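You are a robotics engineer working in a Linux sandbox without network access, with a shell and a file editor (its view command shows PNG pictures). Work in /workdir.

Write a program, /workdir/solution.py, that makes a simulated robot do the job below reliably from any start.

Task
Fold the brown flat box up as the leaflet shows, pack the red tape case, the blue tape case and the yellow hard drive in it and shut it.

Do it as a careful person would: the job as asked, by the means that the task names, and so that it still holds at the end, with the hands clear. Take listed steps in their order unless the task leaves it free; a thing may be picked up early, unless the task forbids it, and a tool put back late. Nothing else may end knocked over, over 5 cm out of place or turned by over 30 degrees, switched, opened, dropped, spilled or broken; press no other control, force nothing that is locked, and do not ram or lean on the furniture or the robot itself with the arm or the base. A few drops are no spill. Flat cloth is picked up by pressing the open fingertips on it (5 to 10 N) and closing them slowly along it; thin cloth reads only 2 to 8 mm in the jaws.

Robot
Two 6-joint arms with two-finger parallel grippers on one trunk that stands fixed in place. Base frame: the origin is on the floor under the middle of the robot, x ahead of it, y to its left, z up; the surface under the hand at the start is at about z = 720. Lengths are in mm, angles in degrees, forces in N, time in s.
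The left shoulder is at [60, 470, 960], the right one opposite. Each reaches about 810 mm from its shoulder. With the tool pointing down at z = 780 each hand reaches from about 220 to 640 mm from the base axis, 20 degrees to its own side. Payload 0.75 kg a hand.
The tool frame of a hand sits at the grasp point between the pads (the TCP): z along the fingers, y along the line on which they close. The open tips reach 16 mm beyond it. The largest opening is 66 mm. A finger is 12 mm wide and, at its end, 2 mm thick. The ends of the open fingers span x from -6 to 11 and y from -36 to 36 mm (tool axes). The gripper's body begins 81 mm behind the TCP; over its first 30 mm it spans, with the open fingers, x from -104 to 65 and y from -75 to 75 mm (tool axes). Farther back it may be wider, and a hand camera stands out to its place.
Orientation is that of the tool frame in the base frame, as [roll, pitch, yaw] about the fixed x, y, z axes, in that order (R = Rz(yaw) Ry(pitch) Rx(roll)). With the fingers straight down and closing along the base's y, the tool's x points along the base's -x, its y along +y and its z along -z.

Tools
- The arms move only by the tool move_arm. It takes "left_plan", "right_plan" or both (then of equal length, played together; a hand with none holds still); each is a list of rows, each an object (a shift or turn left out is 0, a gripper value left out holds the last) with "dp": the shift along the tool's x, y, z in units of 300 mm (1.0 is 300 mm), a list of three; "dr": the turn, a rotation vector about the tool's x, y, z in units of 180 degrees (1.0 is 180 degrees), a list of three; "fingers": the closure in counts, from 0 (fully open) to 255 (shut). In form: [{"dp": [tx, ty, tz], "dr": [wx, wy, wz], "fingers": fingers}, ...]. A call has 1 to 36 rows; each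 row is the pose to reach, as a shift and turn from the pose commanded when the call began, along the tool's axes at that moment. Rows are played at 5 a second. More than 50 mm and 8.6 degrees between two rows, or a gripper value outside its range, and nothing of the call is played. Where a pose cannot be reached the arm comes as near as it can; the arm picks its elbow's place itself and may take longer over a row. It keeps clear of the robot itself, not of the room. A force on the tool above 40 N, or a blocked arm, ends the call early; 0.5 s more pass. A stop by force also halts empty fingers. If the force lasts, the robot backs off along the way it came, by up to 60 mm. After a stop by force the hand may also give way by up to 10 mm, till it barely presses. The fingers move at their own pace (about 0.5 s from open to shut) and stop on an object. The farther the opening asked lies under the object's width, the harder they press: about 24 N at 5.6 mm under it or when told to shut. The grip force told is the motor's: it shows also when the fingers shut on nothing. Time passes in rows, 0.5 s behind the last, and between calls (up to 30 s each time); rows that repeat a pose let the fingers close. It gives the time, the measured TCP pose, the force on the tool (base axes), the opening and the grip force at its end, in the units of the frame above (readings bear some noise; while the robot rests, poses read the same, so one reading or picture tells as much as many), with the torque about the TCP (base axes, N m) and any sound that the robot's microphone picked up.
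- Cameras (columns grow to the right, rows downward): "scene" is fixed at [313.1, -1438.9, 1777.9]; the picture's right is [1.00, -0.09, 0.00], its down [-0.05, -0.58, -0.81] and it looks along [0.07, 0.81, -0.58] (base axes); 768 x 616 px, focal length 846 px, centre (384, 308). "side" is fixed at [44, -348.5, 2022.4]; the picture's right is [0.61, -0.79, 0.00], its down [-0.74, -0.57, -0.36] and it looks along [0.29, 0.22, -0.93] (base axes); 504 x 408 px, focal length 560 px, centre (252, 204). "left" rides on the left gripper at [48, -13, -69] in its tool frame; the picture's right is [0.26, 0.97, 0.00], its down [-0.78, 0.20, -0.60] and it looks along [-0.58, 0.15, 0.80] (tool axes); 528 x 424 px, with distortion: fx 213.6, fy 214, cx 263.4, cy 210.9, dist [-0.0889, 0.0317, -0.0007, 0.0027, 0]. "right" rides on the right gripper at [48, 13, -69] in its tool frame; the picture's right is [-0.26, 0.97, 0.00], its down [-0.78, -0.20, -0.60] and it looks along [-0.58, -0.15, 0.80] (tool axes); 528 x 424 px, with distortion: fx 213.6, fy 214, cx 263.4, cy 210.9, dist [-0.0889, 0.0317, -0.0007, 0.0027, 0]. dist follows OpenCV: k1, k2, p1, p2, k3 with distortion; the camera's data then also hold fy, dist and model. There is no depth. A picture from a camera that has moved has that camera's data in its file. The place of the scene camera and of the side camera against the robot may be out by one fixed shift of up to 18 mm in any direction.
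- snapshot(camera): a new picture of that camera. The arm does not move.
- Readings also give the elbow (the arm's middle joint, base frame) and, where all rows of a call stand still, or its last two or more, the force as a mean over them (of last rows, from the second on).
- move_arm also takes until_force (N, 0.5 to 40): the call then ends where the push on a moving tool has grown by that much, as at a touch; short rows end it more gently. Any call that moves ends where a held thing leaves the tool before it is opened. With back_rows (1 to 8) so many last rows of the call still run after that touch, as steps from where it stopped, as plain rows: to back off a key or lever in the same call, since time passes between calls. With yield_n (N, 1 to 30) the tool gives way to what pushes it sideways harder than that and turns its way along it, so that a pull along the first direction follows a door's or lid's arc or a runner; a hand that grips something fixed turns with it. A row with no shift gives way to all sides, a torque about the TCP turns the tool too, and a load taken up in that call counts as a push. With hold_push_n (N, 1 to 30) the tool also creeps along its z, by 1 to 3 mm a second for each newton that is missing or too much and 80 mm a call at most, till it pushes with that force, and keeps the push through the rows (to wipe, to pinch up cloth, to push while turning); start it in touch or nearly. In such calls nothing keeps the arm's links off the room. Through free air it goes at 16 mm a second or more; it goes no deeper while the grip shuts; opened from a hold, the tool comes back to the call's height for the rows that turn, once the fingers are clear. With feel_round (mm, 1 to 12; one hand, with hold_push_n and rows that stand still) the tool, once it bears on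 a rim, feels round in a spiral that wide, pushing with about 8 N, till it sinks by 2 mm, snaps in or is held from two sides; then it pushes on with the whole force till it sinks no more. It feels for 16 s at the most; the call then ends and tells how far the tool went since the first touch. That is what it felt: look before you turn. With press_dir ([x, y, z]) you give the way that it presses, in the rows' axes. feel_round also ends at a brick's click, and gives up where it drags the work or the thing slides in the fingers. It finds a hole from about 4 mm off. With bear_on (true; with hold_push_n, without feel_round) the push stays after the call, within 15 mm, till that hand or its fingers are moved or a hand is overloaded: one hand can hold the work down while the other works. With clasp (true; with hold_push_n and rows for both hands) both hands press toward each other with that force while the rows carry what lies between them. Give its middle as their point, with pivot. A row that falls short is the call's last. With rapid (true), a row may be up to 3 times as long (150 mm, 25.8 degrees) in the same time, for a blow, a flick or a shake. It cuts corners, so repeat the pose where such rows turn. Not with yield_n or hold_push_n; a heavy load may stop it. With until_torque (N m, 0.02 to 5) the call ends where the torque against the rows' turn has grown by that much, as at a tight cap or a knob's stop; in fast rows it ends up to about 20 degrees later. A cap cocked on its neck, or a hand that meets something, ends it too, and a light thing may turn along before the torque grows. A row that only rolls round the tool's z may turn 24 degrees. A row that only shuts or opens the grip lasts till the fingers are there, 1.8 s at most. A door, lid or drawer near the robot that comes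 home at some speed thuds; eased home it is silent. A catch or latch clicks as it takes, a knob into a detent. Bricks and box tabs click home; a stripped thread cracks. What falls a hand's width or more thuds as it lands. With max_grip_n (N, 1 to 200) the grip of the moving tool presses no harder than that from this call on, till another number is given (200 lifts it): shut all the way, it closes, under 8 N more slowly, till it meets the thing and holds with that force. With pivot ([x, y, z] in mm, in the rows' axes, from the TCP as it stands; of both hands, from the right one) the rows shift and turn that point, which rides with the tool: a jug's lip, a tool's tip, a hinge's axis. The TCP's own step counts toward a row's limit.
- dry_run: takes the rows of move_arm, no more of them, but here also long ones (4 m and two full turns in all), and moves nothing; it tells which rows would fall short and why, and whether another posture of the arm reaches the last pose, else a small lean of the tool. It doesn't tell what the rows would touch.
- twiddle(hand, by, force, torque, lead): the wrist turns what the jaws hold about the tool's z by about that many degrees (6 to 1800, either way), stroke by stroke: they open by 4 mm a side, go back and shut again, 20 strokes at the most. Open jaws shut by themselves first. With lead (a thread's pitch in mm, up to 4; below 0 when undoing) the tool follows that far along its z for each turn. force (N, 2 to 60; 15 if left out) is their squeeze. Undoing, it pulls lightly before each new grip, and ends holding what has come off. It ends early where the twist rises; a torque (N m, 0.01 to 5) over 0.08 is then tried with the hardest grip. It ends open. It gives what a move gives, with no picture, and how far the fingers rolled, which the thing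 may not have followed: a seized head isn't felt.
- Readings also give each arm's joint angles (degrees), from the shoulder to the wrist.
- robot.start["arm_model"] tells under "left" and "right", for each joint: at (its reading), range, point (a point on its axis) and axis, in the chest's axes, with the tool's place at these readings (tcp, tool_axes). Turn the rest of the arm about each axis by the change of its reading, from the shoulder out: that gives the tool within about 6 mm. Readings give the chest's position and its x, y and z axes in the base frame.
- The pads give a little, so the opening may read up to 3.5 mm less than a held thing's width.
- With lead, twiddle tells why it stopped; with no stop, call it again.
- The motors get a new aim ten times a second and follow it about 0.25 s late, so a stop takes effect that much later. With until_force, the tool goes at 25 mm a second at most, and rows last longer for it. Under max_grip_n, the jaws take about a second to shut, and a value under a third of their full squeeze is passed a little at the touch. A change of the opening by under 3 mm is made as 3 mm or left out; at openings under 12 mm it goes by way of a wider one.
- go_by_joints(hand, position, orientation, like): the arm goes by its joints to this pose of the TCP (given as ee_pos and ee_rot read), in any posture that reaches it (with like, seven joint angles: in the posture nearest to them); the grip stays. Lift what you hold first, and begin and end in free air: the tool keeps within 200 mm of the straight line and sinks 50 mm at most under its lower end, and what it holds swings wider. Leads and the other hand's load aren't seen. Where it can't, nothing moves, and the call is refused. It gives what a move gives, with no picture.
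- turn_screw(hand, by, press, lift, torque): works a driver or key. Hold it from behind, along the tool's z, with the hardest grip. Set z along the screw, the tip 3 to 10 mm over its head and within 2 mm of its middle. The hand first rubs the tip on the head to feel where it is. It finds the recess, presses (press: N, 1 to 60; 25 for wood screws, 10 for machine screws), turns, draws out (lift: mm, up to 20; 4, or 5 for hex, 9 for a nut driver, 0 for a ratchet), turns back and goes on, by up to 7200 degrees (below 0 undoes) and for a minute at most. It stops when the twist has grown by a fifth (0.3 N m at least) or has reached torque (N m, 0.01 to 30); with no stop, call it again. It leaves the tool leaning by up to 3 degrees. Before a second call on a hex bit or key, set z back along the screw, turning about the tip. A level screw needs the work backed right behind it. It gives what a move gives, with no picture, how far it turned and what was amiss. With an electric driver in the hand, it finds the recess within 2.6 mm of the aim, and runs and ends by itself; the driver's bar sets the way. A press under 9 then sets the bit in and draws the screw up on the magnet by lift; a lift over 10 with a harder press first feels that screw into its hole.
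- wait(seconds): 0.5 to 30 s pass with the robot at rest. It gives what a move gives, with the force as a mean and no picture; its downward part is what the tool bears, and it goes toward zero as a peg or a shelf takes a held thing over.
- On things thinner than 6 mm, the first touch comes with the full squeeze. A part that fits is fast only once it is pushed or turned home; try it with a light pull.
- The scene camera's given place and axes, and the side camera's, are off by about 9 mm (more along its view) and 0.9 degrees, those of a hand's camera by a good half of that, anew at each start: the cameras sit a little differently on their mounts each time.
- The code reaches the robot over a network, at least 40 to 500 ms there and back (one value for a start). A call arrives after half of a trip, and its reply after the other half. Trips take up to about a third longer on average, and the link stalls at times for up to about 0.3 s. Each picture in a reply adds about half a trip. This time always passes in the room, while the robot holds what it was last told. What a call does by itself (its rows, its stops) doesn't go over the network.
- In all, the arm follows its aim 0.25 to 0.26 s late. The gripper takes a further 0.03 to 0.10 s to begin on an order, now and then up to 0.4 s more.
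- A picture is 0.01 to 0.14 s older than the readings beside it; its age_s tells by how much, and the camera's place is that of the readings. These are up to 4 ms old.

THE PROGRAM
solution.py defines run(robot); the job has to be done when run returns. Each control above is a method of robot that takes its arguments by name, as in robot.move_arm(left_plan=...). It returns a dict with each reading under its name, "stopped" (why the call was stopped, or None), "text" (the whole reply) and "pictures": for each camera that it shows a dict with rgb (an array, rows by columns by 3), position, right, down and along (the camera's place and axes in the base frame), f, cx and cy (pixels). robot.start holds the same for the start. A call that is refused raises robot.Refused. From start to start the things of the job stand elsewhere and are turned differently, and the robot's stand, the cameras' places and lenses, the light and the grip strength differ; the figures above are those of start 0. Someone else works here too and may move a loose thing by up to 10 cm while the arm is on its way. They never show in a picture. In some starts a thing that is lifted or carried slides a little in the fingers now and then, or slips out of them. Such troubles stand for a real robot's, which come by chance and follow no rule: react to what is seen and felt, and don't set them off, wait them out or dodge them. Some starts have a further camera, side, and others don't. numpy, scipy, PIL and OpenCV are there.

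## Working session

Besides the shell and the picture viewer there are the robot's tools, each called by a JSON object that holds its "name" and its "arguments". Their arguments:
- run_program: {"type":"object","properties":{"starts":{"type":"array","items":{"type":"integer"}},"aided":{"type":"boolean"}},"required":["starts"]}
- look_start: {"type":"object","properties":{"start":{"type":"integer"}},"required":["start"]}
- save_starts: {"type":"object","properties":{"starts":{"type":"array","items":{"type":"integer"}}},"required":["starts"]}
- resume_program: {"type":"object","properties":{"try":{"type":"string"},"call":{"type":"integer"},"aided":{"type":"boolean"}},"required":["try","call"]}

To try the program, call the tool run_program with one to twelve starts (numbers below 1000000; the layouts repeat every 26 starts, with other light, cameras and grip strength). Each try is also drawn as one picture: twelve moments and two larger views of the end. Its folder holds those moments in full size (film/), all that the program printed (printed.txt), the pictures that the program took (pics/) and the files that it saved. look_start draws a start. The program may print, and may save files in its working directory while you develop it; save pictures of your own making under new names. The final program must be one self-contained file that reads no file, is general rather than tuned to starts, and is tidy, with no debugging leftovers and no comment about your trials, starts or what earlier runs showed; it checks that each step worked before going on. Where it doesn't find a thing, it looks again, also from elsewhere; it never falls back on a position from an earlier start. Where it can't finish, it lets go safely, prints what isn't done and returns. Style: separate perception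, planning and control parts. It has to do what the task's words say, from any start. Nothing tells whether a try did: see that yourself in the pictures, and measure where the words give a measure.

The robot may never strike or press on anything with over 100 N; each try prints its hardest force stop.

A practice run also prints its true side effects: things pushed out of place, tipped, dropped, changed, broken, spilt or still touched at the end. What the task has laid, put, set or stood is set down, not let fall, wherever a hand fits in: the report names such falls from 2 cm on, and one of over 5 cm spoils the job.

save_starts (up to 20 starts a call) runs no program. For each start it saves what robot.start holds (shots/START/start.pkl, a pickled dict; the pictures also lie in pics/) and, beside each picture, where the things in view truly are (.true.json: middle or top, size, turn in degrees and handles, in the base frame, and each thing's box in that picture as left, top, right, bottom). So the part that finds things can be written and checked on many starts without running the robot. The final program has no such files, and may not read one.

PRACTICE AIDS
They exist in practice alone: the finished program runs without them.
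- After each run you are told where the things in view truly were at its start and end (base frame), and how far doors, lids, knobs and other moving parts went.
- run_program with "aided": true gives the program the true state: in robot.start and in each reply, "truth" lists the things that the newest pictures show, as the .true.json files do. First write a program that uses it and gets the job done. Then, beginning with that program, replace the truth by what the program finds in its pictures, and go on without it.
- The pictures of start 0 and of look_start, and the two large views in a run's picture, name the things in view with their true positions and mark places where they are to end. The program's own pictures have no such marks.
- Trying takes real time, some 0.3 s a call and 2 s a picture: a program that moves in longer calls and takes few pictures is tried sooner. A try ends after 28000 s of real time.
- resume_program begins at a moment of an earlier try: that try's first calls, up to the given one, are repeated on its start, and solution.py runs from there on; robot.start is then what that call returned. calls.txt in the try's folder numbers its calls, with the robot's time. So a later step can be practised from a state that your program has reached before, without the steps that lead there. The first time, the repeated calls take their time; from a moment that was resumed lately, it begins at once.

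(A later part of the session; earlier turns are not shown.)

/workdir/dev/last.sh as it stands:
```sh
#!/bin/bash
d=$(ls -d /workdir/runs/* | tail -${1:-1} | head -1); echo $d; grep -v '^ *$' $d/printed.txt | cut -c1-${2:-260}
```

{"name": "run_program", "arguments": {"starts": [0,1,2,3,5,43], "aided": true}}

```text
start 0: the program ran to its end; ended at 0 s after 0 calls; force stops 0; side effects: none; picture: runs/047_start0/film.png
truly, at the start (base frame, mm): brown flat box middle [446.0, -185.0, 721.0], turned 179.0 degrees; red tape case middle [406.0, 112.0, 740.0], turned 160.0 degrees; brown flat box inside top [446.0, -187.0, 723.0], turned 179.0 degrees; blue tape case middle [435.0, 192.0, 740.0], turned 160.0 degrees; yellow hard drive middle [465.0, 272.0, 740.0], turned 160.0 degrees; small work board middle [435.0, 192.0, 726.0], turned 160.0 degrees; brown flat box inner wall middle [447.0, -38.0, 721.0], turned to 0.0 degrees (shut 90.0, open 0.0); brown flat box wall top middle [447.0, -62.0, 721.0], turned to -0.0 degrees (shut 90.0, open 0.0); brown flat box right side middle [322.0, -184.0, 721.0], turned to 0.0 degrees (shut 90.0, open 0.0); brown flat box front wall middle [447.0, -87.0, 721.0], turned to -0.0 degrees (shut 90.0, open 0.0); brown flat box right front ear middle [324.0, -84.0, 721.0], turned to -0.0 degrees (shut 90.0, open 0.0); brown flat box right back ear middle [322.0, -282.0, 721.0], turned to 0.0 degrees (shut 90.0, open 0.0); brown flat box back wall middle [445.0, -284.0, 721.0], turned to -0.0 degrees (shut 90.0, open 0.0); brown flat box left front ear middle [570.0, -86.0, 721.0], turned to -0.0 degrees (shut 90.0, open 0.0); brown flat box right lid wing middle [330.0, -378.0, 721.0], turned to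 0.0 degrees (shut 90.0, open 0.0); brown flat box left side middle [569.0, -187.0, 721.0], turned to 0.0 degrees (shut 90.0, open 0.0)
truly, at the end (base frame, mm): brown flat box middle [446.0, -185.0, 721.0], turned 179.0 degrees; red tape case middle [406.0, 112.0, 740.0], turned 160.0 degrees; brown flat box inside top [446.0, -187.0, 723.0], turned 179.0 degrees; blue tape case middle [435.0, 192.0, 740.0], turned 160.0 degrees; yellow hard drive middle [465.0, 272.0, 740.0], turned 160.0 degrees; small work board middle [435.0, 192.0, 726.0], turned 160.0 degrees; brown flat box inner wall middle [447.0, -38.0, 721.0], turned to 0.0 degrees (shut 90.0, open 0.0); brown flat box wall top middle [447.0, -62.0, 721.0], turned to -0.0 degrees (shut 90.0, open 0.0); brown flat box right side middle [322.0, -184.0, 721.0], turned to 0.0 degrees (shut 90.0, open 0.0); brown flat box front wall middle [447.0, -87.0, 721.0], turned to -0.0 degrees (shut 90.0, open 0.0); brown flat box right front ear middle [324.0, -84.0, 721.0], turned to -0.0 degrees (shut 90.0, open 0.0); brown flat box right back ear middle [322.0, -282.0, 721.0], turned to 0.0 degrees (shut 90.0, open 0.0); brown flat box back wall middle [445.0, -284.0, 721.0], turned to -0.0 degrees (shut 90.0, open 0.0); brown flat box left front ear middle [570.0, -86.0, 721.0], turned to -0.0 degrees (shut 90.0, open 0.0); brown flat box right lid wing middle [330.0, -378.0, 721.0], turned to 0.0 degrees (shut 90.0, open 0.0); brown flat box left side middle [569.0, -187.0, 721.0], turned to 0.0 degrees (shut 90.0, open 0.0)
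truly, parts that move: brown flat box inner wall turns from 90 (shut) to 0 (open) degrees: 0 at the start, 0 to 0 on the way, 0 at the end; brown flat box wall top turns from 90 (shut) to 0 (open) degrees: -0 at the start, -0 to -0 on the way, -0 at the end; brown flat box right side turns from 90 (shut) to 0 (open) degrees: 0 at the start, 0 to 0 on the way, 0 at the end; brown flat box front wall turns from 90 (shut) to 0 (open) degrees: -0 at the start, -0 to -0 on the way, -0 at the end; brown flat box right front ear turns from 90 (shut) to 0 (open) degrees: -0 at the start, -0 to -0 on the way, -0 at the end; brown flat box right back ear turns from 90 (shut) to 0 (open) degrees: 0 at the start, 0 to 0 on the way, 0 at the end; brown flat box back wall turns from 90 (shut) to 0 (open) degrees: -0 at the start, -0 to -0 on the way, -0 at the end; brown flat box left front ear turns from 90 (shut) to 0 (open) degrees: -0 at the start, -0 to -0 on the way, -0 at the end

start 1: the program ran to its end; ended at 0 s after 0 calls; force stops 0; side effects: none; picture: runs/047_start1/film.png
truly, at the start (base frame, mm): brown flat box middle [421.0, -96.0, 721.0], turned 174.0 degrees; red tape case middle [363.0, 358.0, 740.0], turned 25.0 degrees; brown flat box inside top [421.0, -98.0, 723.0], turned 174.0 degrees; blue tape case middle [398.0, 281.0, 740.0], turned 25.0 degrees; yellow hard drive middle [434.0, 204.0, 740.0], turned 25.0 degrees; brown flat box right front ear middle [309.0, 16.0, 721.0], turned to -0.0 degrees (shut 90.0, open 0.0); brown flat box right side middle [298.0, -84.0, 721.0], turned to 0.0 degrees (shut 90.0, open 0.0); brown flat box front wall middle [431.0, 2.0, 721.0], turned to -0.0 degrees (shut 90.0, open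 0.0); brown flat box wall top middle [433.0, 26.0, 721.0], turned to -0.0 degrees (shut 90.0, open 0.0); brown flat box inner wall middle [436.0, 51.0, 721.0], turned to 0.0 degrees (shut 90.0, open 0.0); small work board middle [398.0, 281.0, 726.0], turned 25.0 degrees; brown flat box right back ear middle [289.0, -181.0, 721.0], turned to 0.0 degrees (shut 90.0, open 0.0); brown flat box back wall middle [411.0, -194.0, 721.0], turned to -0.0 degrees (shut 90.0, open 0.0); brown flat box left front ear middle [553.0, -9.0, 721.0], turned to -0.0 degrees (shut 90.0, open 0.0); brown flat box left side middle [543.0, -109.0, 721.0], turned to 0.0 degrees (shut 90.0, open 0.0); brown flat box left back ear middle [533.0, -206.0, 721.0], turned to 0.0 degrees (shut 90.0, open 0.0)
truly, at the end (base frame, mm): brown flat box middle [421.0, -96.0, 721.0], turned 174.0 degrees; red tape case middle [363.0, 358.0, 740.0], turned 25.0 degrees; brown flat box inside top [421.0, -98.0, 723.0], turned 174.0 degrees; blue tape case middle [398.0, 281.0, 740.0], turned 25.0 degrees; yellow hard drive middle [434.0, 204.0, 740.0], turned 25.0 degrees; brown flat box right front ear middle [309.0, 16.0, 721.0], turned to -0.0 degrees (shut 90.0, open 0.0); brown flat box right side middle [298.0, -84.0, 721.0], turned to 0.0 degrees (shut 90.0, open 0.0); brown flat box front wall middle [431.0, 2.0, 721.0], turned to -0.0 degrees (shut 90.0, open 0.0); brown flat box wall top middle [433.0, 26.0, 721.0], turned to -0.0 degrees (shut 90.0, open 0.0); brown flat box inner wall middle [436.0, 51.0, 721.0], turned to 0.0 degrees (shut 90.0, open 0.0); small work board middle [398.0, 281.0, 726.0], turned 25.0 degrees; brown flat box right back ear middle [289.0, -181.0, 721.0],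 turned to 0.0 degrees (shut 90.0, open 0.0); brown flat box back wall middle [411.0, -194.0, 721.0], turned to -0.0 degrees (shut 90.0, open 0.0); brown flat box left front ear middle [553.0, -9.0, 721.0], turned to -0.0 degrees (shut 90.0, open 0.0); brown flat box left side middle [543.0, -109.0, 721.0], turned to 0.0 degrees (shut 90.0, open 0.0); brown flat box left back ear middle [533.0, -206.0, 721.0], turned to 0.0 degrees (shut 90.0, open 0.0)
truly, parts that move: brown flat box right front ear turns from 90 (shut) to 0 (open) degrees: -0 at the start, -0 to -0 on the way, -0 at the end; brown flat box right side turns from 90 (shut) to 0 (open) degrees: 0 at the start, 0 to 0 on the way, 0 at the end; brown flat box front wall turns from 90 (shut) to 0 (open) degrees: -0 at the start, -0 to -0 on the way, -0 at the end; brown flat box wall top turns from 90 (shut) to 0 (open) degrees: -0 at the start, -0 to -0 on the way, -0 at the end; brown flat box inner wall turns from 90 (shut) to 0 (open) degrees: 0 at the start, 0 to 0 on the way, 0 at the end; brown flat box right back ear turns from 90 (shut) to 0 (open) degrees: 0 at the start, 0 to 0 on the way, 0 at the end; brown flat box back wall turns from 90 (shut) to 0 (open) degrees: -0 at the start, -0 to -0 on the way, -0 at the end; brown flat box left front ear turns from 90 (shut) to 0 (open) degrees: -0 at the start, -0 to -0 on the way, -0 at the end

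start 2: the program ran to its end; ended at 0 s after 0 calls; force stops 0; side effects: none; picture: runs/047_start2/film.png
truly, at the start (base frame, mm): brown flat box middle [514.0, -208.0, 721.0], turned -172.0 degrees; red tape case middle [552.0, 232.0, 740.0], turned -40.0 degrees; brown flat box inside top [514.0, -210.0, 723.0], turned -172.0 degrees; blue tape case middle [498.0, 166.0, 740.0], turned -40.0 degrees; yellow hard drive middle [443.0, 101.0, 740.0], turned -40.0 degrees; brown flat box right front ear middle [379.0, -125.0, 721.0], turned to -0.0 degrees (shut 90.0, open 0.0); brown flat box right side middle [392.0, -224.0, 721.0], turned to 0.0 degrees (shut 90.0, open 0.0); brown flat box front wall middle [501.0, -111.0, 721.0], turned to -0.0 degrees (shut 90.0, open 0.0); brown flat box wall top middle [498.0, -86.0, 721.0], turned to -0.0 degrees (shut 90.0, open 0.0); brown flat box inner wall middle [495.0, -62.0, 721.0], turned to 0.0 degrees (shut 90.0, open 0.0); brown flat box right back ear middle [405.0, -321.0, 721.0], turned to 0.0 degrees (shut 90.0, open 0.0); small work board middle [498.0, 166.0, 726.0], turned -40.0 degrees; brown flat box back wall middle [527.0, -306.0, 721.0], turned to -0.0 degrees (shut 90.0, open 0.0); brown flat box right lid wing middle [427.0, -416.0, 721.0], turned to 0.0 degrees (shut 90.0, open 0.0); brown flat box left front ear middle [623.0, -93.0, 721.0], turned to -0.0 degrees (shut 90.0, open 0.0); brown flat box left side middle [636.0, -192.0, 721.0], turned to 0.0 degrees (shut 90.0, open 0.0)
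truly, at the end (base frame, mm): brown flat box middle [514.0, -208.0, 721.0], turned -172.0 degrees; red tape case middle [552.0, 232.0, 740.0], turned -40.0 degrees; brown flat box inside top [514.0, -210.0, 723.0], turned -172.0 degrees; blue tape case middle [498.0, 166.0, 740.0], turned -40.0 degrees; yellow hard drive middle [443.0, 101.0, 740.0], turned -40.0 degrees; brown flat box right front ear middle [379.0, -125.0, 721.0], turned to -0.0 degrees (shut 90.0, open 0.0); brown flat box right side middle [392.0, -224.0, 721.0], turned to 0.0 degrees (shut 90.0, open 0.0); brown flat box front wall middle [501.0, -111.0, 721.0], turned to -0.0 degrees (shut 90.0, open 0.0); brown flat box wall top middle [498.0, -86.0, 721.0], turned to -0.0 degrees (shut 90.0, open 0.0); brown flat box inner wall middle [495.0, -62.0, 721.0], turned to 0.0 degrees (shut 90.0, open 0.0); brown flat box right back ear middle [405.0, -321.0, 721.0], turned to 0.0 degrees (shut 90.0, open 0.0); small work board middle [498.0, 166.0, 726.0], turned -40.0 degrees; brown flat box back wall middle [527.0, -306.0, 721.0], turned to -0.0 degrees (shut 90.0, open 0.0); brown flat box right lid wing middle [427.0, -416.0, 721.0], turned to 0.0 degrees (shut 90.0, open 0.0); brown flat box left front ear middle [623.0, -93.0, 721.0], turned to -0.0 degrees (shut 90.0, open 0.0); brown flat box left side middle [636.0, -192.0, 721.0], turned to 0.0 degrees (shut 90.0, open 0.0)
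truly, parts that move: brown flat box right front ear turns from 90 (shut) to 0 (open) degrees: -0 at the start, -0 to -0 on the way, -0 at the end; brown flat box right side turns from 90 (shut) to 0 (open) degrees: 0 at the start, 0 to 0 on the way, 0 at the end; brown flat box front wall turns from 90 (shut) to 0 (open) degrees: -0 at the start, -0 to -0 on the way, -0 at the end; brown flat box wall top turns from 90 (shut) to 0 (open) degrees: -0 at the start, -0 to -0 on the way, -0 at the end; brown flat box inner wall turns from 90 (shut) to 0 (open) degrees: 0 at the start, 0 to 0 on the way, 0 at the end; brown flat box right back ear turns from 90 (shut) to 0 (open) degrees: 0 at the start, 0 to 0 on the way, 0 at the end; brown flat box back wall turns from 90 (shut) to 0 (open) degrees: -0 at the start, -0 to -0 on the way, -0 at the end; brown flat box right lid wing turns from 90 (shut) to 0 (open) degrees: 0 at the start, 0 to 0 on the way, 0 at the end

start 3: the program ran to its end; ended at 0 s after 0 calls; force stops 0; side effects: none; picture: runs/047_start3/film.png
truly, at the start (base frame, mm): brown flat box middle [396.0, -86.0, 721.0], turned 165.0 degrees; red tape case middle [419.0, 315.0, 740.0], turned 68.0 degrees; brown flat box inside top [395.0, -87.0, 723.0], turned 165.0 degrees; blue tape case middle [498.0, 284.0, 740.0], turned 68.0 degrees; yellow hard drive middle [576.0, 252.0, 740.0], turned 68.0 degrees; brown flat box right side middle [277.0, -54.0, 721.0], turned to 0.0 degrees (shut 90.0, open 0.0); brown flat box front wall middle [421.0, 9.0, 721.0], turned to -0.0 degrees (shut 90.0, open 0.0); brown flat box back wall middle [371.0, -181.0, 721.0], turned to -0.0 degrees (shut 90.0, open 0.0); brown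 flat box right front ear middle [302.0, 43.0, 721.0], turned to -0.0 degrees (shut 90.0, open 0.0); brown flat box right back ear middle [252.0, -149.0, 721.0], turned to 0.0 degrees (shut 90.0, open 0.0); brown flat box wall top middle [427.0, 34.0, 721.0], turned to -0.0 degrees (shut 90.0, open 0.0); brown flat box inner wall middle [433.0, 57.0, 721.0], turned to 0.0 degrees (shut 90.0, open 0.0); brown flat box left side middle [515.0, -117.0, 721.0], turned to 0.0 degrees (shut 90.0, open 0.0); small work board middle [498.0, 284.0, 726.0], turned 68.0 degrees; brown flat box left front ear middle [540.0, -20.0, 721.0], turned to -0.0 degrees (shut 90.0, open 0.0); brown flat box left back ear middle [490.0, -211.0, 721.0], turned to 0.0 degrees (shut 90.0, open 0.0)
truly, at the end (base frame, mm): brown flat box middle [396.0, -86.0, 721.0], turned 165.0 degrees; red tape case middle [419.0, 315.0, 740.0], turned 68.0 degrees; brown flat box inside top [395.0, -87.0, 723.0], turned 165.0 degrees; blue tape case middle [498.0, 284.0, 740.0], turned 68.0 degrees; yellow hard drive middle [576.0, 252.0, 740.0], turned 68.0 degrees; brown flat box right side middle [277.0, -54.0, 721.0], turned to 0.0 degrees (shut 90.0, open 0.0); brown flat box front wall middle [421.0, 9.0, 721.0], turned to -0.0 degrees (shut 90.0, open 0.0); brown flat box back wall middle [371.0, -181.0, 721.0], turned to -0.0 degrees (shut 90.0, open 0.0); brown flat box right front ear middle [302.0, 43.0, 721.0], turned to -0.0 degrees (shut 90.0, open 0.0); brown flat box right back ear middle [252.0, -149.0, 721.0], turned to 0.0 degrees (shut 90.0, open 0.0); brown flat box wall top middle [427.0, 34.0, 721.0], turned to -0.0 degrees (shut 90.0, open 0.0); brown flat box inner wall middle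 [433.0, 57.0, 721.0], turned to 0.0 degrees (shut 90.0, open 0.0); brown flat box left side middle [515.0, -117.0, 721.0], turned to 0.0 degrees (shut 90.0, open 0.0); small work board middle [498.0, 284.0, 726.0], turned 68.0 degrees; brown flat box left front ear middle [540.0, -20.0, 721.0], turned to -0.0 degrees (shut 90.0, open 0.0); brown flat box left back ear middle [490.0, -211.0, 721.0], turned to 0.0 degrees (shut 90.0, open 0.0)
truly, parts that move: brown flat box right side turns from 90 (shut) to 0 (open) degrees: 0 at the start, 0 to 0 on the way, 0 at the end; brown flat box front wall turns from 90 (shut) to 0 (open) degrees: -0 at the start, -0 to -0 on the way, -0 at the end; brown flat box back wall turns from 90 (shut) to 0 (open) degrees: -0 at the start, -0 to -0 on the way, -0 at the end; brown flat box right front ear turns from 90 (shut) to 0 (open) degrees: -0 at the start, -0 to -0 on the way, -0 at the end; brown flat box right back ear turns from 90 (shut) to 0 (open) degrees: 0 at the start, 0 to 0 on the way, 0 at the end; brown flat box wall top turns from 90 (shut) to 0 (open) degrees: -0 at the start, -0 to -0 on the way, -0 at the end; brown flat box inner wall turns from 90 (shut) to 0 (open) degrees: 0 at the start, 0 to 0 on the way, 0 at the end; brown flat box left side turns from 90 (shut) to 0 (open) degrees: 0 at the start, 0 to 0 on the way, 0 at the end

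start 5: the program ran to its end; ended at 0 s after 0 calls; force stops 0; side effects: none; picture: runs/047_start5/film.png
truly, at the start (base frame, mm): brown flat box middle [481.0, -235.0, 721.0], turned 154.0 degrees; red tape case middle [437.0, 91.0, 740.0], turned -158.0 degrees; brown flat box inside top [481.0, -236.0, 723.0], turned 154.0 degrees; blue tape case middle [405.0, 170.0, 740.0], turned -158.0 degrees; yellow hard drive middle [373.0, 248.0, 740.0], turned -158.0 degrees; brown flat box right front ear middle [415.0, -91.0, 721.0], turned to -0.0 degrees (shut 90.0, open 0.0); brown flat box right side middle [371.0, -181.0, 721.0], turned to 0.0 degrees (shut 90.0, open 0.0); brown flat box front wall middle [524.0, -147.0, 721.0], turned to -0.0 degrees (shut 90.0, open 0.0); brown flat box wall top middle [535.0, -124.0, 721.0], turned to -0.0 degrees (shut 90.0, open 0.0); brown flat box right back ear middle [328.0, -269.0, 721.0], turned to 0.0 degrees (shut 90.0, open 0.0); brown flat box inner wall middle [546.0, -102.0, 721.0], turned to 0.0 degrees (shut 90.0, open 0.0); brown flat box back wall middle [438.0, -323.0, 721.0], turned to -0.0 degrees (shut 90.0, open 0.0); small work board middle [405.0, 170.0, 726.0], turned -158.0 degrees; brown flat box right lid wing middle [295.0, -360.0, 721.0], turned to 0.0 degrees (shut 90.0, open 0.0); brown flat box left front ear middle [636.0, -198.0, 721.0], turned to -0.0 degrees (shut 90.0, open 0.0); brown flat box left side middle [592.0, -289.0, 721.0], turned to 0.0 degrees (shut 90.0, open 0.0)
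truly, at the end (base frame, mm): brown flat box middle [481.0, -235.0, 721.0], turned 154.0 degrees; red tape case middle [437.0, 91.0, 740.0], turned -158.0 degrees; brown flat box inside top [481.0, -236.0, 723.0], turned 154.0 degrees; blue tape case middle [405.0, 170.0, 740.0], turned -158.0 degrees; yellow hard drive middle [373.0, 248.0, 740.0], turned -158.0 degrees; brown flat box right front ear middle [415.0, -91.0, 721.0], turned to -0.0 degrees (shut 90.0, open 0.0); brown flat box right side middle [371.0, -181.0, 721.0], turned to 0.0 degrees (shut 90.0, open 0.0); brown flat box front wall middle [524.0, -147.0, 721.0], turned to -0.0 degrees (shut 90.0, open 0.0); brown flat box wall top middle [535.0, -124.0, 721.0], turned to -0.0 degrees (shut 90.0, open 0.0); brown flat box right back ear middle [328.0, -269.0, 721.0], turned to 0.0 degrees (shut 90.0, open 0.0); brown flat box inner wall middle [546.0, -102.0, 721.0], turned to 0.0 degrees (shut 90.0, open 0.0); brown flat box back wall middle [438.0, -323.0, 721.0], turned to -0.0 degrees (shut 90.0, open 0.0); small work board middle [405.0, 170.0, 726.0], turned -158.0 degrees; brown flat box right lid wing middle [295.0, -360.0, 721.0], turned to 0.0 degrees (shut 90.0, open 0.0); brown flat box left front ear middle [636.0, -198.0, 721.0], turned to -0.0 degrees (shut 90.0, open 0.0); brown flat box left side middle [592.0, -289.0, 721.0], turned to 0.0 degrees (shut 90.0, open 0.0)
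truly, parts that move: brown flat box right front ear turns from 90 (shut) to 0 (open) degrees: -0 at the start, -0 to -0 on the way, -0 at the end; brown flat box right side turns from 90 (shut) to 0 (open) degrees: 0 at the start, 0 to 0 on the way, 0 at the end; brown flat box front wall turns from 90 (shut) to 0 (open) degrees: -0 at the start, -0 to -0 on the way, -0 at the end; brown flat box wall top turns from 90 (shut) to 0 (open) degrees: -0 at the start, -0 to -0 on the way, -0 at the end; brown flat box right back ear turns from 90 (shut) to 0 (open) degrees: 0 at the start, 0 to 0 on the way, 0 at the end; brown flat box inner wall turns from 90 (shut) to 0 (open) degrees: 0 at the start, 0 to 0 on the way, 0 at the end; brown flat box back wall turns from 90 (shut) to 0 (open) degrees: -0 at the start, -0 to -0 on the way, -0 at the end; brown flat box right lid wing turns from 90 (shut) to 0 (open) degrees: 0 at the start, 0 to 0 on the way, 0 at the end

start 43: the program ran to its end; ended at 0 s after 0 calls; force stops 0; side effects: none; picture: runs/047_start43/film.png
truly, at the start (base frame, mm): brown flat box middle [400.0, -77.0, 721.0], turned -178.0 degrees; red tape case middle [481.0, 347.0, 740.0], turned 28.0 degrees; brown flat box inside top [400.0, -79.0, 723.0], turned -178.0 degrees; blue tape case middle [521.0, 272.0, 740.0], turned 28.0 degrees; yellow hard drive middle [561.0, 197.0, 740.0], turned 28.0 degrees; small work board middle [521.0, 272.0, 726.0], turned 28.0 degrees; brown flat box right side middle [277.0, -81.0, 721.0], turned to 0.0 degrees (shut 90.0, open 0.0); brown flat box right front ear middle [274.0, 19.0, 721.0], turned to -0.0 degrees (shut 90.0, open 0.0); brown flat box right back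 ear middle [280.0, -178.0, 721.0], turned to 0.0 degrees (shut 90.0, open 0.0); brown flat box front wall middle [397.0, 21.0, 721.0], turned to -0.0 degrees (shut 90.0, open 0.0); brown flat box wall top middle [397.0, 46.0, 721.0], turned to -0.0 degrees (shut 90.0, open 0.0); brown flat box back wall middle [403.0, -176.0, 721.0], turned to -0.0 degrees (shut 90.0, open 0.0); brown flat box inner wall middle [396.0, 70.0, 721.0], turned to 0.0 degrees (shut 90.0, open 0.0); brown flat box right lid wing middle [293.0, -275.0, 721.0], turned to 0.0 degrees (shut 90.0, open 0.0); brown flat box left side middle [523.0, -74.0, 721.0], turned to 0.0 degrees (shut 90.0, open 0.0); brown flat box lid middle [406.0, -269.0, 721.0], turned to 0.0 degrees (shut 90.0, open 0.0)
truly, at the end (base frame, mm): brown flat box middle [400.0, -77.0, 721.0], turned -178.0 degrees; red tape case middle [481.0, 347.0, 740.0], turned 28.0 degrees; brown flat box inside top [400.0, -79.0, 723.0], turned -178.0 degrees; blue tape case middle [521.0, 272.0, 740.0], turned 28.0 degrees; yellow hard drive middle [561.0, 197.0, 740.0], turned 28.0 degrees; small work board middle [521.0, 272.0, 726.0], turned 28.0 degrees; brown flat box right side middle [277.0, -81.0, 721.0], turned to 0.0 degrees (shut 90.0, open 0.0); brown flat box right front ear middle [274.0, 19.0, 721.0], turned to -0.0 degrees (shut 90.0, open 0.0); brown flat box right back ear middle [280.0, -178.0, 721.0], turned to 0.0 degrees (shut 90.0, open 0.0); brown flat box front wall middle [397.0, 21.0, 721.0], turned to -0.0 degrees (shut 90.0, open 0.0); brown flat box wall top middle [397.0, 46.0, 721.0], turned to -0.0 degrees (shut 90.0, open 0.0); brown flat box back wall middle [403.0, -176.0, 721.0], turned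 to -0.0 degrees (shut 90.0, open 0.0); brown flat box inner wall middle [396.0, 70.0, 721.0], turned to 0.0 degrees (shut 90.0, open 0.0); brown flat box right lid wing middle [293.0, -275.0, 721.0], turned to 0.0 degrees (shut 90.0, open 0.0); brown flat box left side middle [523.0, -74.0, 721.0], turned to 0.0 degrees (shut 90.0, open 0.0); brown flat box lid middle [406.0, -269.0, 721.0], turned to 0.0 degrees (shut 90.0, open 0.0)
truly, parts that move: brown flat box right side turns from 90 (shut) to 0 (open) degrees: 0 at the start, 0 to 0 on the way, 0 at the end; brown flat box right front ear turns from 90 (shut) to 0 (open) degrees: -0 at the start, -0 to -0 on the way, -0 at the end; brown flat box right back ear turns from 90 (shut) to 0 (open) degrees: 0 at the start, 0 to 0 on the way, 0 at the end; brown flat box front wall turns from 90 (shut) to 0 (open) degrees: -0 at the start, -0 to -0 on the way, -0 at the end; brown flat box wall top turns from 90 (shut) to 0 (open) degrees: -0 at the start, -0 to -0 on the way, -0 at the end; brown flat box back wall turns from 90 (shut) to 0 (open) degrees: -0 at the start, -0 to -0 on the way, -0 at the end; brown flat box inner wall turns from 90 (shut) to 0 (open) degrees: 0 at the start, 0 to 0 on the way, 0 at the end; brown flat box right lid wing turns from 90 (shut) to 0 (open) degrees: 0 at the start, 0 to 0 on the way, 0 at the end
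```

```bash
cd /workdir; dev/last.sh 25 200 | head -60; echo ----; cat /tmp/dry.txt | tail -60; wc -l src/*.py
```

```text
/workdir/runs/031_start17
54 look box [397, -77] -178.0 rs=23
70 look box [398, -76] -178.0 rs=46
fold the right side up: no hand can get at the work
fold the right side up: no hand can get at the work
fold the right side up: no hand can get at the work
fold the right side up: no hand can get at the work
fold the right side up: no hand can get at the work
fold the right side up: no hand can get at the work
fold the right side up: no hand can get at the work
Traceback (most recent call last):
  File "/workdir/dev/harness.py", line 71, in run
    try: main(robot)
         ~~~~^^^^^^^
  File "solution.py", line 12, in run
    F.fold_flap(n,70,160);print('==',n,rig.t,time.time()-t0)
    ~~~~~~~~~~~^^^^^^^^^^
  File "/workdir/dev/sol.py", line 1214, in fold_flap
    self.until(lambda: self.scene.bend(name) >= goal, attempt, f"fold the {name} up", 9)
    ~~~~~~~~~~^^^^^^^^^^^^^^^^^^^^^^^^^^^^^^^^^^^^^^^^^^^^^^^^^^^^^^^^^^^^^^^^^^^^^^^^^^
  File "/workdir/dev/sol.py", line 1204, in until
    raise Stuck(f"could not {what}")
sol.Stuck: could not fold the right side up
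----
 4 FAIL sim 8 cpu 4 up:fold the right side up: no hand can get at the work|fold the right side up: no hand can get at the work|STOP could not fold the right side up
 6 ok sim 870 cpu 34 in:  slide r [ 424. -176.  171.] by [-75.  15.   8.]| wall:  slide r [ 349. -173.  179.] by [ 0. 75. -8.]| flaps:  slide r [349. -98. 171.] by [30.  0. 16.]| box:turn 140.76527529141094
 7 ok sim 929 cpu 33 up:  slide r [421. -81. 185.] by [-30.   0.   0.]  slide r [391. -81. 185.] by [  0.   0. -16.]| wall:  slide r [379. -78. 169.] by [ 0.  0. 32.]  slide r [382. -88. 201.] by [  0.  30. -16.]| ears:  slide r [354. -63. 185.] by [15.  0.  0.]| box:turn 137.29076261376724
 8 ok sim 935 cpu 66 up:  slide r [ 436. -120.  182.] by [-15.   0. -16.]| in:  slide r [ 410. -117.  166.] by [-15.  15.   8.]| wall:  slide r [ 395. -102.  174.] by [-15. -30.  16.]  slide r [ 382. -142.  190.] by [-15.  75.  -8.]| flaps:  slide r [367. -67. 182.] by [  0. -15.   8.]| ears:  slide r [337. -88. 190.] by [30. 15. -8.]| box:turn 138.26456518878302
    26 src/00_head.py
   142 src/10_geometry.py
   148 src/20_arms.py
   128 src/30_box.py
   158 src/40_views.py
   207 src/42_shapes.py
   182 src/45_eyes.py
   433 src/50_motions.py
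   259 src/55_choice.py
   205 src/60_control.py
   241 src/70_hands.py
   270 src/80_fold.py
    66 src/85_pack.py
    21 src/90_run.py
  2486 total
```

```bash
cd /workdir; cat dev/harness.py
```

```text
"""dev harness: truth in place of perception, logging, save/load"""
import sys,pickle,traceback,time
import sol
from sol import *
np.set_printoptions(precision=1,suppress=True,linewidth=220)
NAMES={'front wall':'front','wall top':'top','inner wall':'inner','back wall':'back','lid flap':'tuck','right lid wing':'right wing','left lid wing':'left wing',
 'sideR':'right side','sideL':'left side','fearR':'right front ear','fearL':'left front ear','bearR':'right back ear','bearL':'left back ear','wingR':'right wing','wingL':'left wing'}
def short(n): return ''.join(w[0] for w in n.split()) if ' ' in n else n[:2]
def things(truth):
    return {NAMES.get(n,n):t for t in truth or [] for n in [t['name'].replace('brown flat box ','').replace('brown flat ','')]}
def hinge_mid(n):
    p=PANELS[n];ax=np.abs(p.axis);on=p.outline[np.abs((p.outline-p.hinge)@ax[::-1])<1]@ax
    return np.r_[np.array(p.hinge)*ax[::-1]+ax*(on.max()+on.min())/2,1.5]
class DevRig(Rig):
    calls=0;verbose=True
    def __init__(s,robot):
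        super().__init__(robot);s.known={};s.now={};s.shots=[];s.take(robot.start)
    def take(s,r):
        s.now=things(r.get('truth'));s.known.update(s.now)
    def call(s,name,**kw):
        s.calls+=1;r=super().call(name,**kw);s.last=r;s.take(r);s.t=r.get('t',getattr(s,'t',0))
        for l in r['text'].split('\n'):
            if l and not l.startswith(('t:','left_','right_','chest','left joints','right joints','taken','stops so far')): print('TEXT',s.calls,l[:200])
        for side in SIDES:
          if side+'_plan' in kw and s.verbose and name=='move_arm' and apply(s.arms[side].pose,TIP)[2]<TABLE+s.verbose: s.report(side,len(kw[side+'_plan']))
        return r
    def log(s,side,r,tag=''):
        a=s.arms[side];c=joints_for(side,a.command,a.q);T=tool_pose(side,a.q)
        Jr=np.array([rotvec(tool_pose(side,a.q+d)[:3,:3]@T[:3,:3].T) for d in np.eye(6)*1e-3]).T*1e3
        tau=jacobian(side,a.q,np.zeros(3)).T@a.force*np.degrees(1e-3)+Jr.T@np.array(r[side+'_torque'])
        s.__dict__.setdefault('data',[]).append(dict(tag=tag,side=side,cmd=c,q=a.q.copy(),tau=tau,F=a.force.copy(),aim=a.aim.copy(),sense=a.sense.copy(),load=a.load.copy(),push=a.push.copy()))
    def true_angles(s): return {n:s.known[n]['now'] for n in CREASES if n in s.known}
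    def true_box(s):
        b=s.known['box'];x=np.array([*b['centre'][:2],b['yaw']]);F=panel_poses({**dict.fromkeys(CREASES,0.),**s.true_angles()})
        ns=[n for n in CREASES if 'pivot' in s.now.get(n,{}) and 'wing' not in n and 'ear' not in n]
        if len(ns)>2 and 'box' in s.now:
            P=np.array([apply(F[n],hinge_mid(n)) for n in ns]+[[0,0,1.5]]);Q=np.array([s.now[n]['pivot'] for n in ns]+[b['centre']])
            x=least_squares(lambda x:(apply(lying(x),P)-Q)[:,:2].ravel(),x).x
        return lying(x)
    def state(s):
        b=s.known.get('box',{});a=s.true_angles();last=getattr(s,'shown',{});ch={n:v for n,v in a.items() if abs(v-last.get(n,0))>=2.5};s.shown={**last,**ch}
        return 'box %s %s%s %s'%([int(v) for v in b.get('centre',[])[:2]],b.get('yaw'),' tilt%s'%b['tilt'] if b.get('tilt') else '',' '.join('%s=%.0f'%(short(n),v) for n,v in ch.items()))
    def report(s,side,n):
        if 'box' not in s.known: return
        a=s.arms[side];B=s.true_box();f=lambda v:'[%s]'%' '.join('%.0f'%x for x in v)
        print('%d %s%d tip %s miss %s F %s gap %.0f | %s'%(s.calls,side[0],n,f(apply(inv(B)@a.pose,TIP)),f(a.miss@B[:3,:3]),f(a.force@B[:3,:3]),a.gap,s.state()))
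class TruthEyes(Eyes):
    """real survey; afterwards the truth drives and the pictures are recorded"""
    recording=None
    def shot(s,name,picture=None):
        shot=super().shot(name,picture)
        if s.recording is not None: s.recording.append(shot)
        return shot
    def views_of(s,point):
        s.recording=[];v=super().views_of(point);s.last,s.recording=s.recording,None;return v
    def note(s,kind,arg):
        rig=s.rig;items={n:lying([*t['centre'][:2],t['yaw']],t['foot_top_z'][0]) for n,t in rig.known.items() if n in ITEM_SIZES}
        shots=[x._replace(picture={**x.picture,'rgb':cv2.imencode('.png',x.picture['rgb'])[1]}) for x in s.last]
        rig.shots.append(dict(call=rig.calls,kind=kind,arg=arg,shots=shots,scene=copy.deepcopy(replace(s.scene,bystanders={})),box=rig.true_box(),angles=rig.true_angles(),items=items,now=list(rig.now),hold=None))
        s.scene.box=rig.true_box();s.scene.angles.update(rig.true_angles());s.scene.items.update(items)
        S=s.scene;S.packed[:]=[n for n,T in S.items.items() if (np.abs((inv(S.box)@T)[:2,3])<[100,75]).all()]
        return True
    def check_box(s,views): return s.note('check',None)
    def study_box(s,views,touched):
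        s.note('study',touched);print(s.rig.calls,'t%.0f'%s.rig.t,'look',*map(short,touched),s.rig.state());return True
    def place_item(s,name,views):
        if not hasattr(s,'last'): return super().place_item(name,views)
        s.note('item',name);S=s.scene;T=inv(S.box)@S.items[name];print(s.rig.calls,'item',name[:3],np.r_[T[:3,3],wrap(place_of(T)[2],180)].round());return True
def setup(robot,eyes=TruthEyes):
    rig=DevRig(robot);rig.verbose=0;scene=Scene();return Hands(rig,eyes(rig,scene,robot.start),scene)
def survey_report(hands):
    S,E,rig=hands.scene,hands.eyes,hands.rig;c=E.calibration
    print('survey',[sum(n==k for n,*_ in c.sightings) for k in c.mounts],'greys',{k[:2]:(np.median(v,0)*100).round() for k,v in E.greys.items() if v},'offsets',c.offset('left'),c.offset('right'))
    if 'box' in rig.known: print('box err',wrap(place_of(S.box)-place_of(rig.true_box())),'items',*[np.r_[T[:3,3]+[0,0,8]-rig.known[n]['centre'],wrap(place_of(T)[2]-rig.known[n]['yaw'],180)] for n,T in S.items.items() if n in rig.known])
def chain_of(hands,first=0,last=9):
    for i,(what,step) in list(enumerate(job(hands).items()))[first:last]:
        t=time.process_time()
        try: step()
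        except (Stuck,Mishap) as e:
            print('STOPPED in',what,':',e);save(hands,'stop');hands.retire();return
        except Exception: save(hands,'stop');raise
        if i==0: survey_report(hands)
        print('== done',what,'cpu %.0f'%(time.process_time()-t),end=' ');save(hands,'s%d'%i)
    if last==9: hands.retire();print('FINISHED',hands.rig.state() if 'box' in hands.rig.known else '')
def save(hands,name):
    rig=hands.rig;r,shots=rig.robot,rig.shots;rig.robot=None;rig.shots=[];pickle.dump(hands,open(name+'.pkl','wb'));rig.robot=r
    if hasattr(hands.eyes,'last'): hands.eyes.survey=[]
    if shots: pickle.dump(shots,open(name+'_shots.pkl','wb'))
    print('saved',name,'at call',rig.calls,'t',rig.t)
def load(robot,path):
    hands=pickle.load(open('/workdir/runs/'+path+'.pkl','rb'));hands.rig.robot=robot;return hands
def guard(main):
    def run(robot):
        try: main(robot)
        except Exception: traceback.print_exc(file=sys.stdout)
        print(' '*3000)
    return run
```

```bash
cd /workdir; cat dev/last.sh; ls runs | tail -8; ls runs/047_start0; head -30 runs/047_start0/printed.txt | cut -c1-200; ps aux | grep dry | head
```

```text
#!/bin/bash
d=$(ls -d /workdir/runs/* | tail -${1:-1} | head -1); echo $d; grep -v '^ *$' $d/printed.txt | cut -c1-${2:-260}
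045_start17
046_start17
047_start0
047_start1
047_start2
047_start3
047_start43
047_start5
film
film.png
pics
printed.txt
solution.py
stop.pkl
Traceback (most recent call last):
  File "/workdir/dev/harness.py", line 78, in chain_of
    try: step()
         ~~~~^^
  File "/workdir/dev/sol.py", line 2121, in survey
    self.until(lambda: self.mapped, self.attempt, "make out the flat box", 3)
    ~~~~~~~~~~^^^^^^^^^^^^^^^^^^^^^^^^^^^^^^^^^^^^^^^^^^^^^^^^^^^^^^^^^^^^^^^
  File "/workdir/dev/sol.py", line 2108, in until
    attempt()
    ~~~~~~~^^
  File "/workdir/dev/sol.py", line 2129, in attempt
    for shot in eyes.survey * found:
                ~~~~~~~~~~~~^~~~~~~
TypeError: can't multiply sequence by non-int of type 'numpy.bool'

During handling of the above exception, another exception occurred:

Traceback (most recent call last):
  File "/workdir/dev/harness.py", line 94, in run
    try: main(robot)
         ~~~~^^^^^^^
  File "solution.py", line 5, in run
    chain_of(setup(robot),0,2)
    ~~~~~~~~^^^^^^^^^^^^^^^^^^
  File "/workdir/dev/harness.py", line 81, in chain_of
    except Exception: save(hands,'stop');raise
                      ~~~~^^^^^^^^^^^^^^
  File "/workdir/dev/harness.py", line 89, in save
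    print('saved',name,'at call',rig.calls,'t',rig.t)
                                               ^^^^^
agent     9780  0.0  0.0   7696  3264 ?        S    04:37   0:00 timeout 1500 python3 dry.py 4 6 7 8 9 10 11 12 13 14 15 16 18 19 20 21 22 23 24 25
agent    10074  0.0  0.0   4320  2688 ?        S    04:39   0:00 grep dry
```

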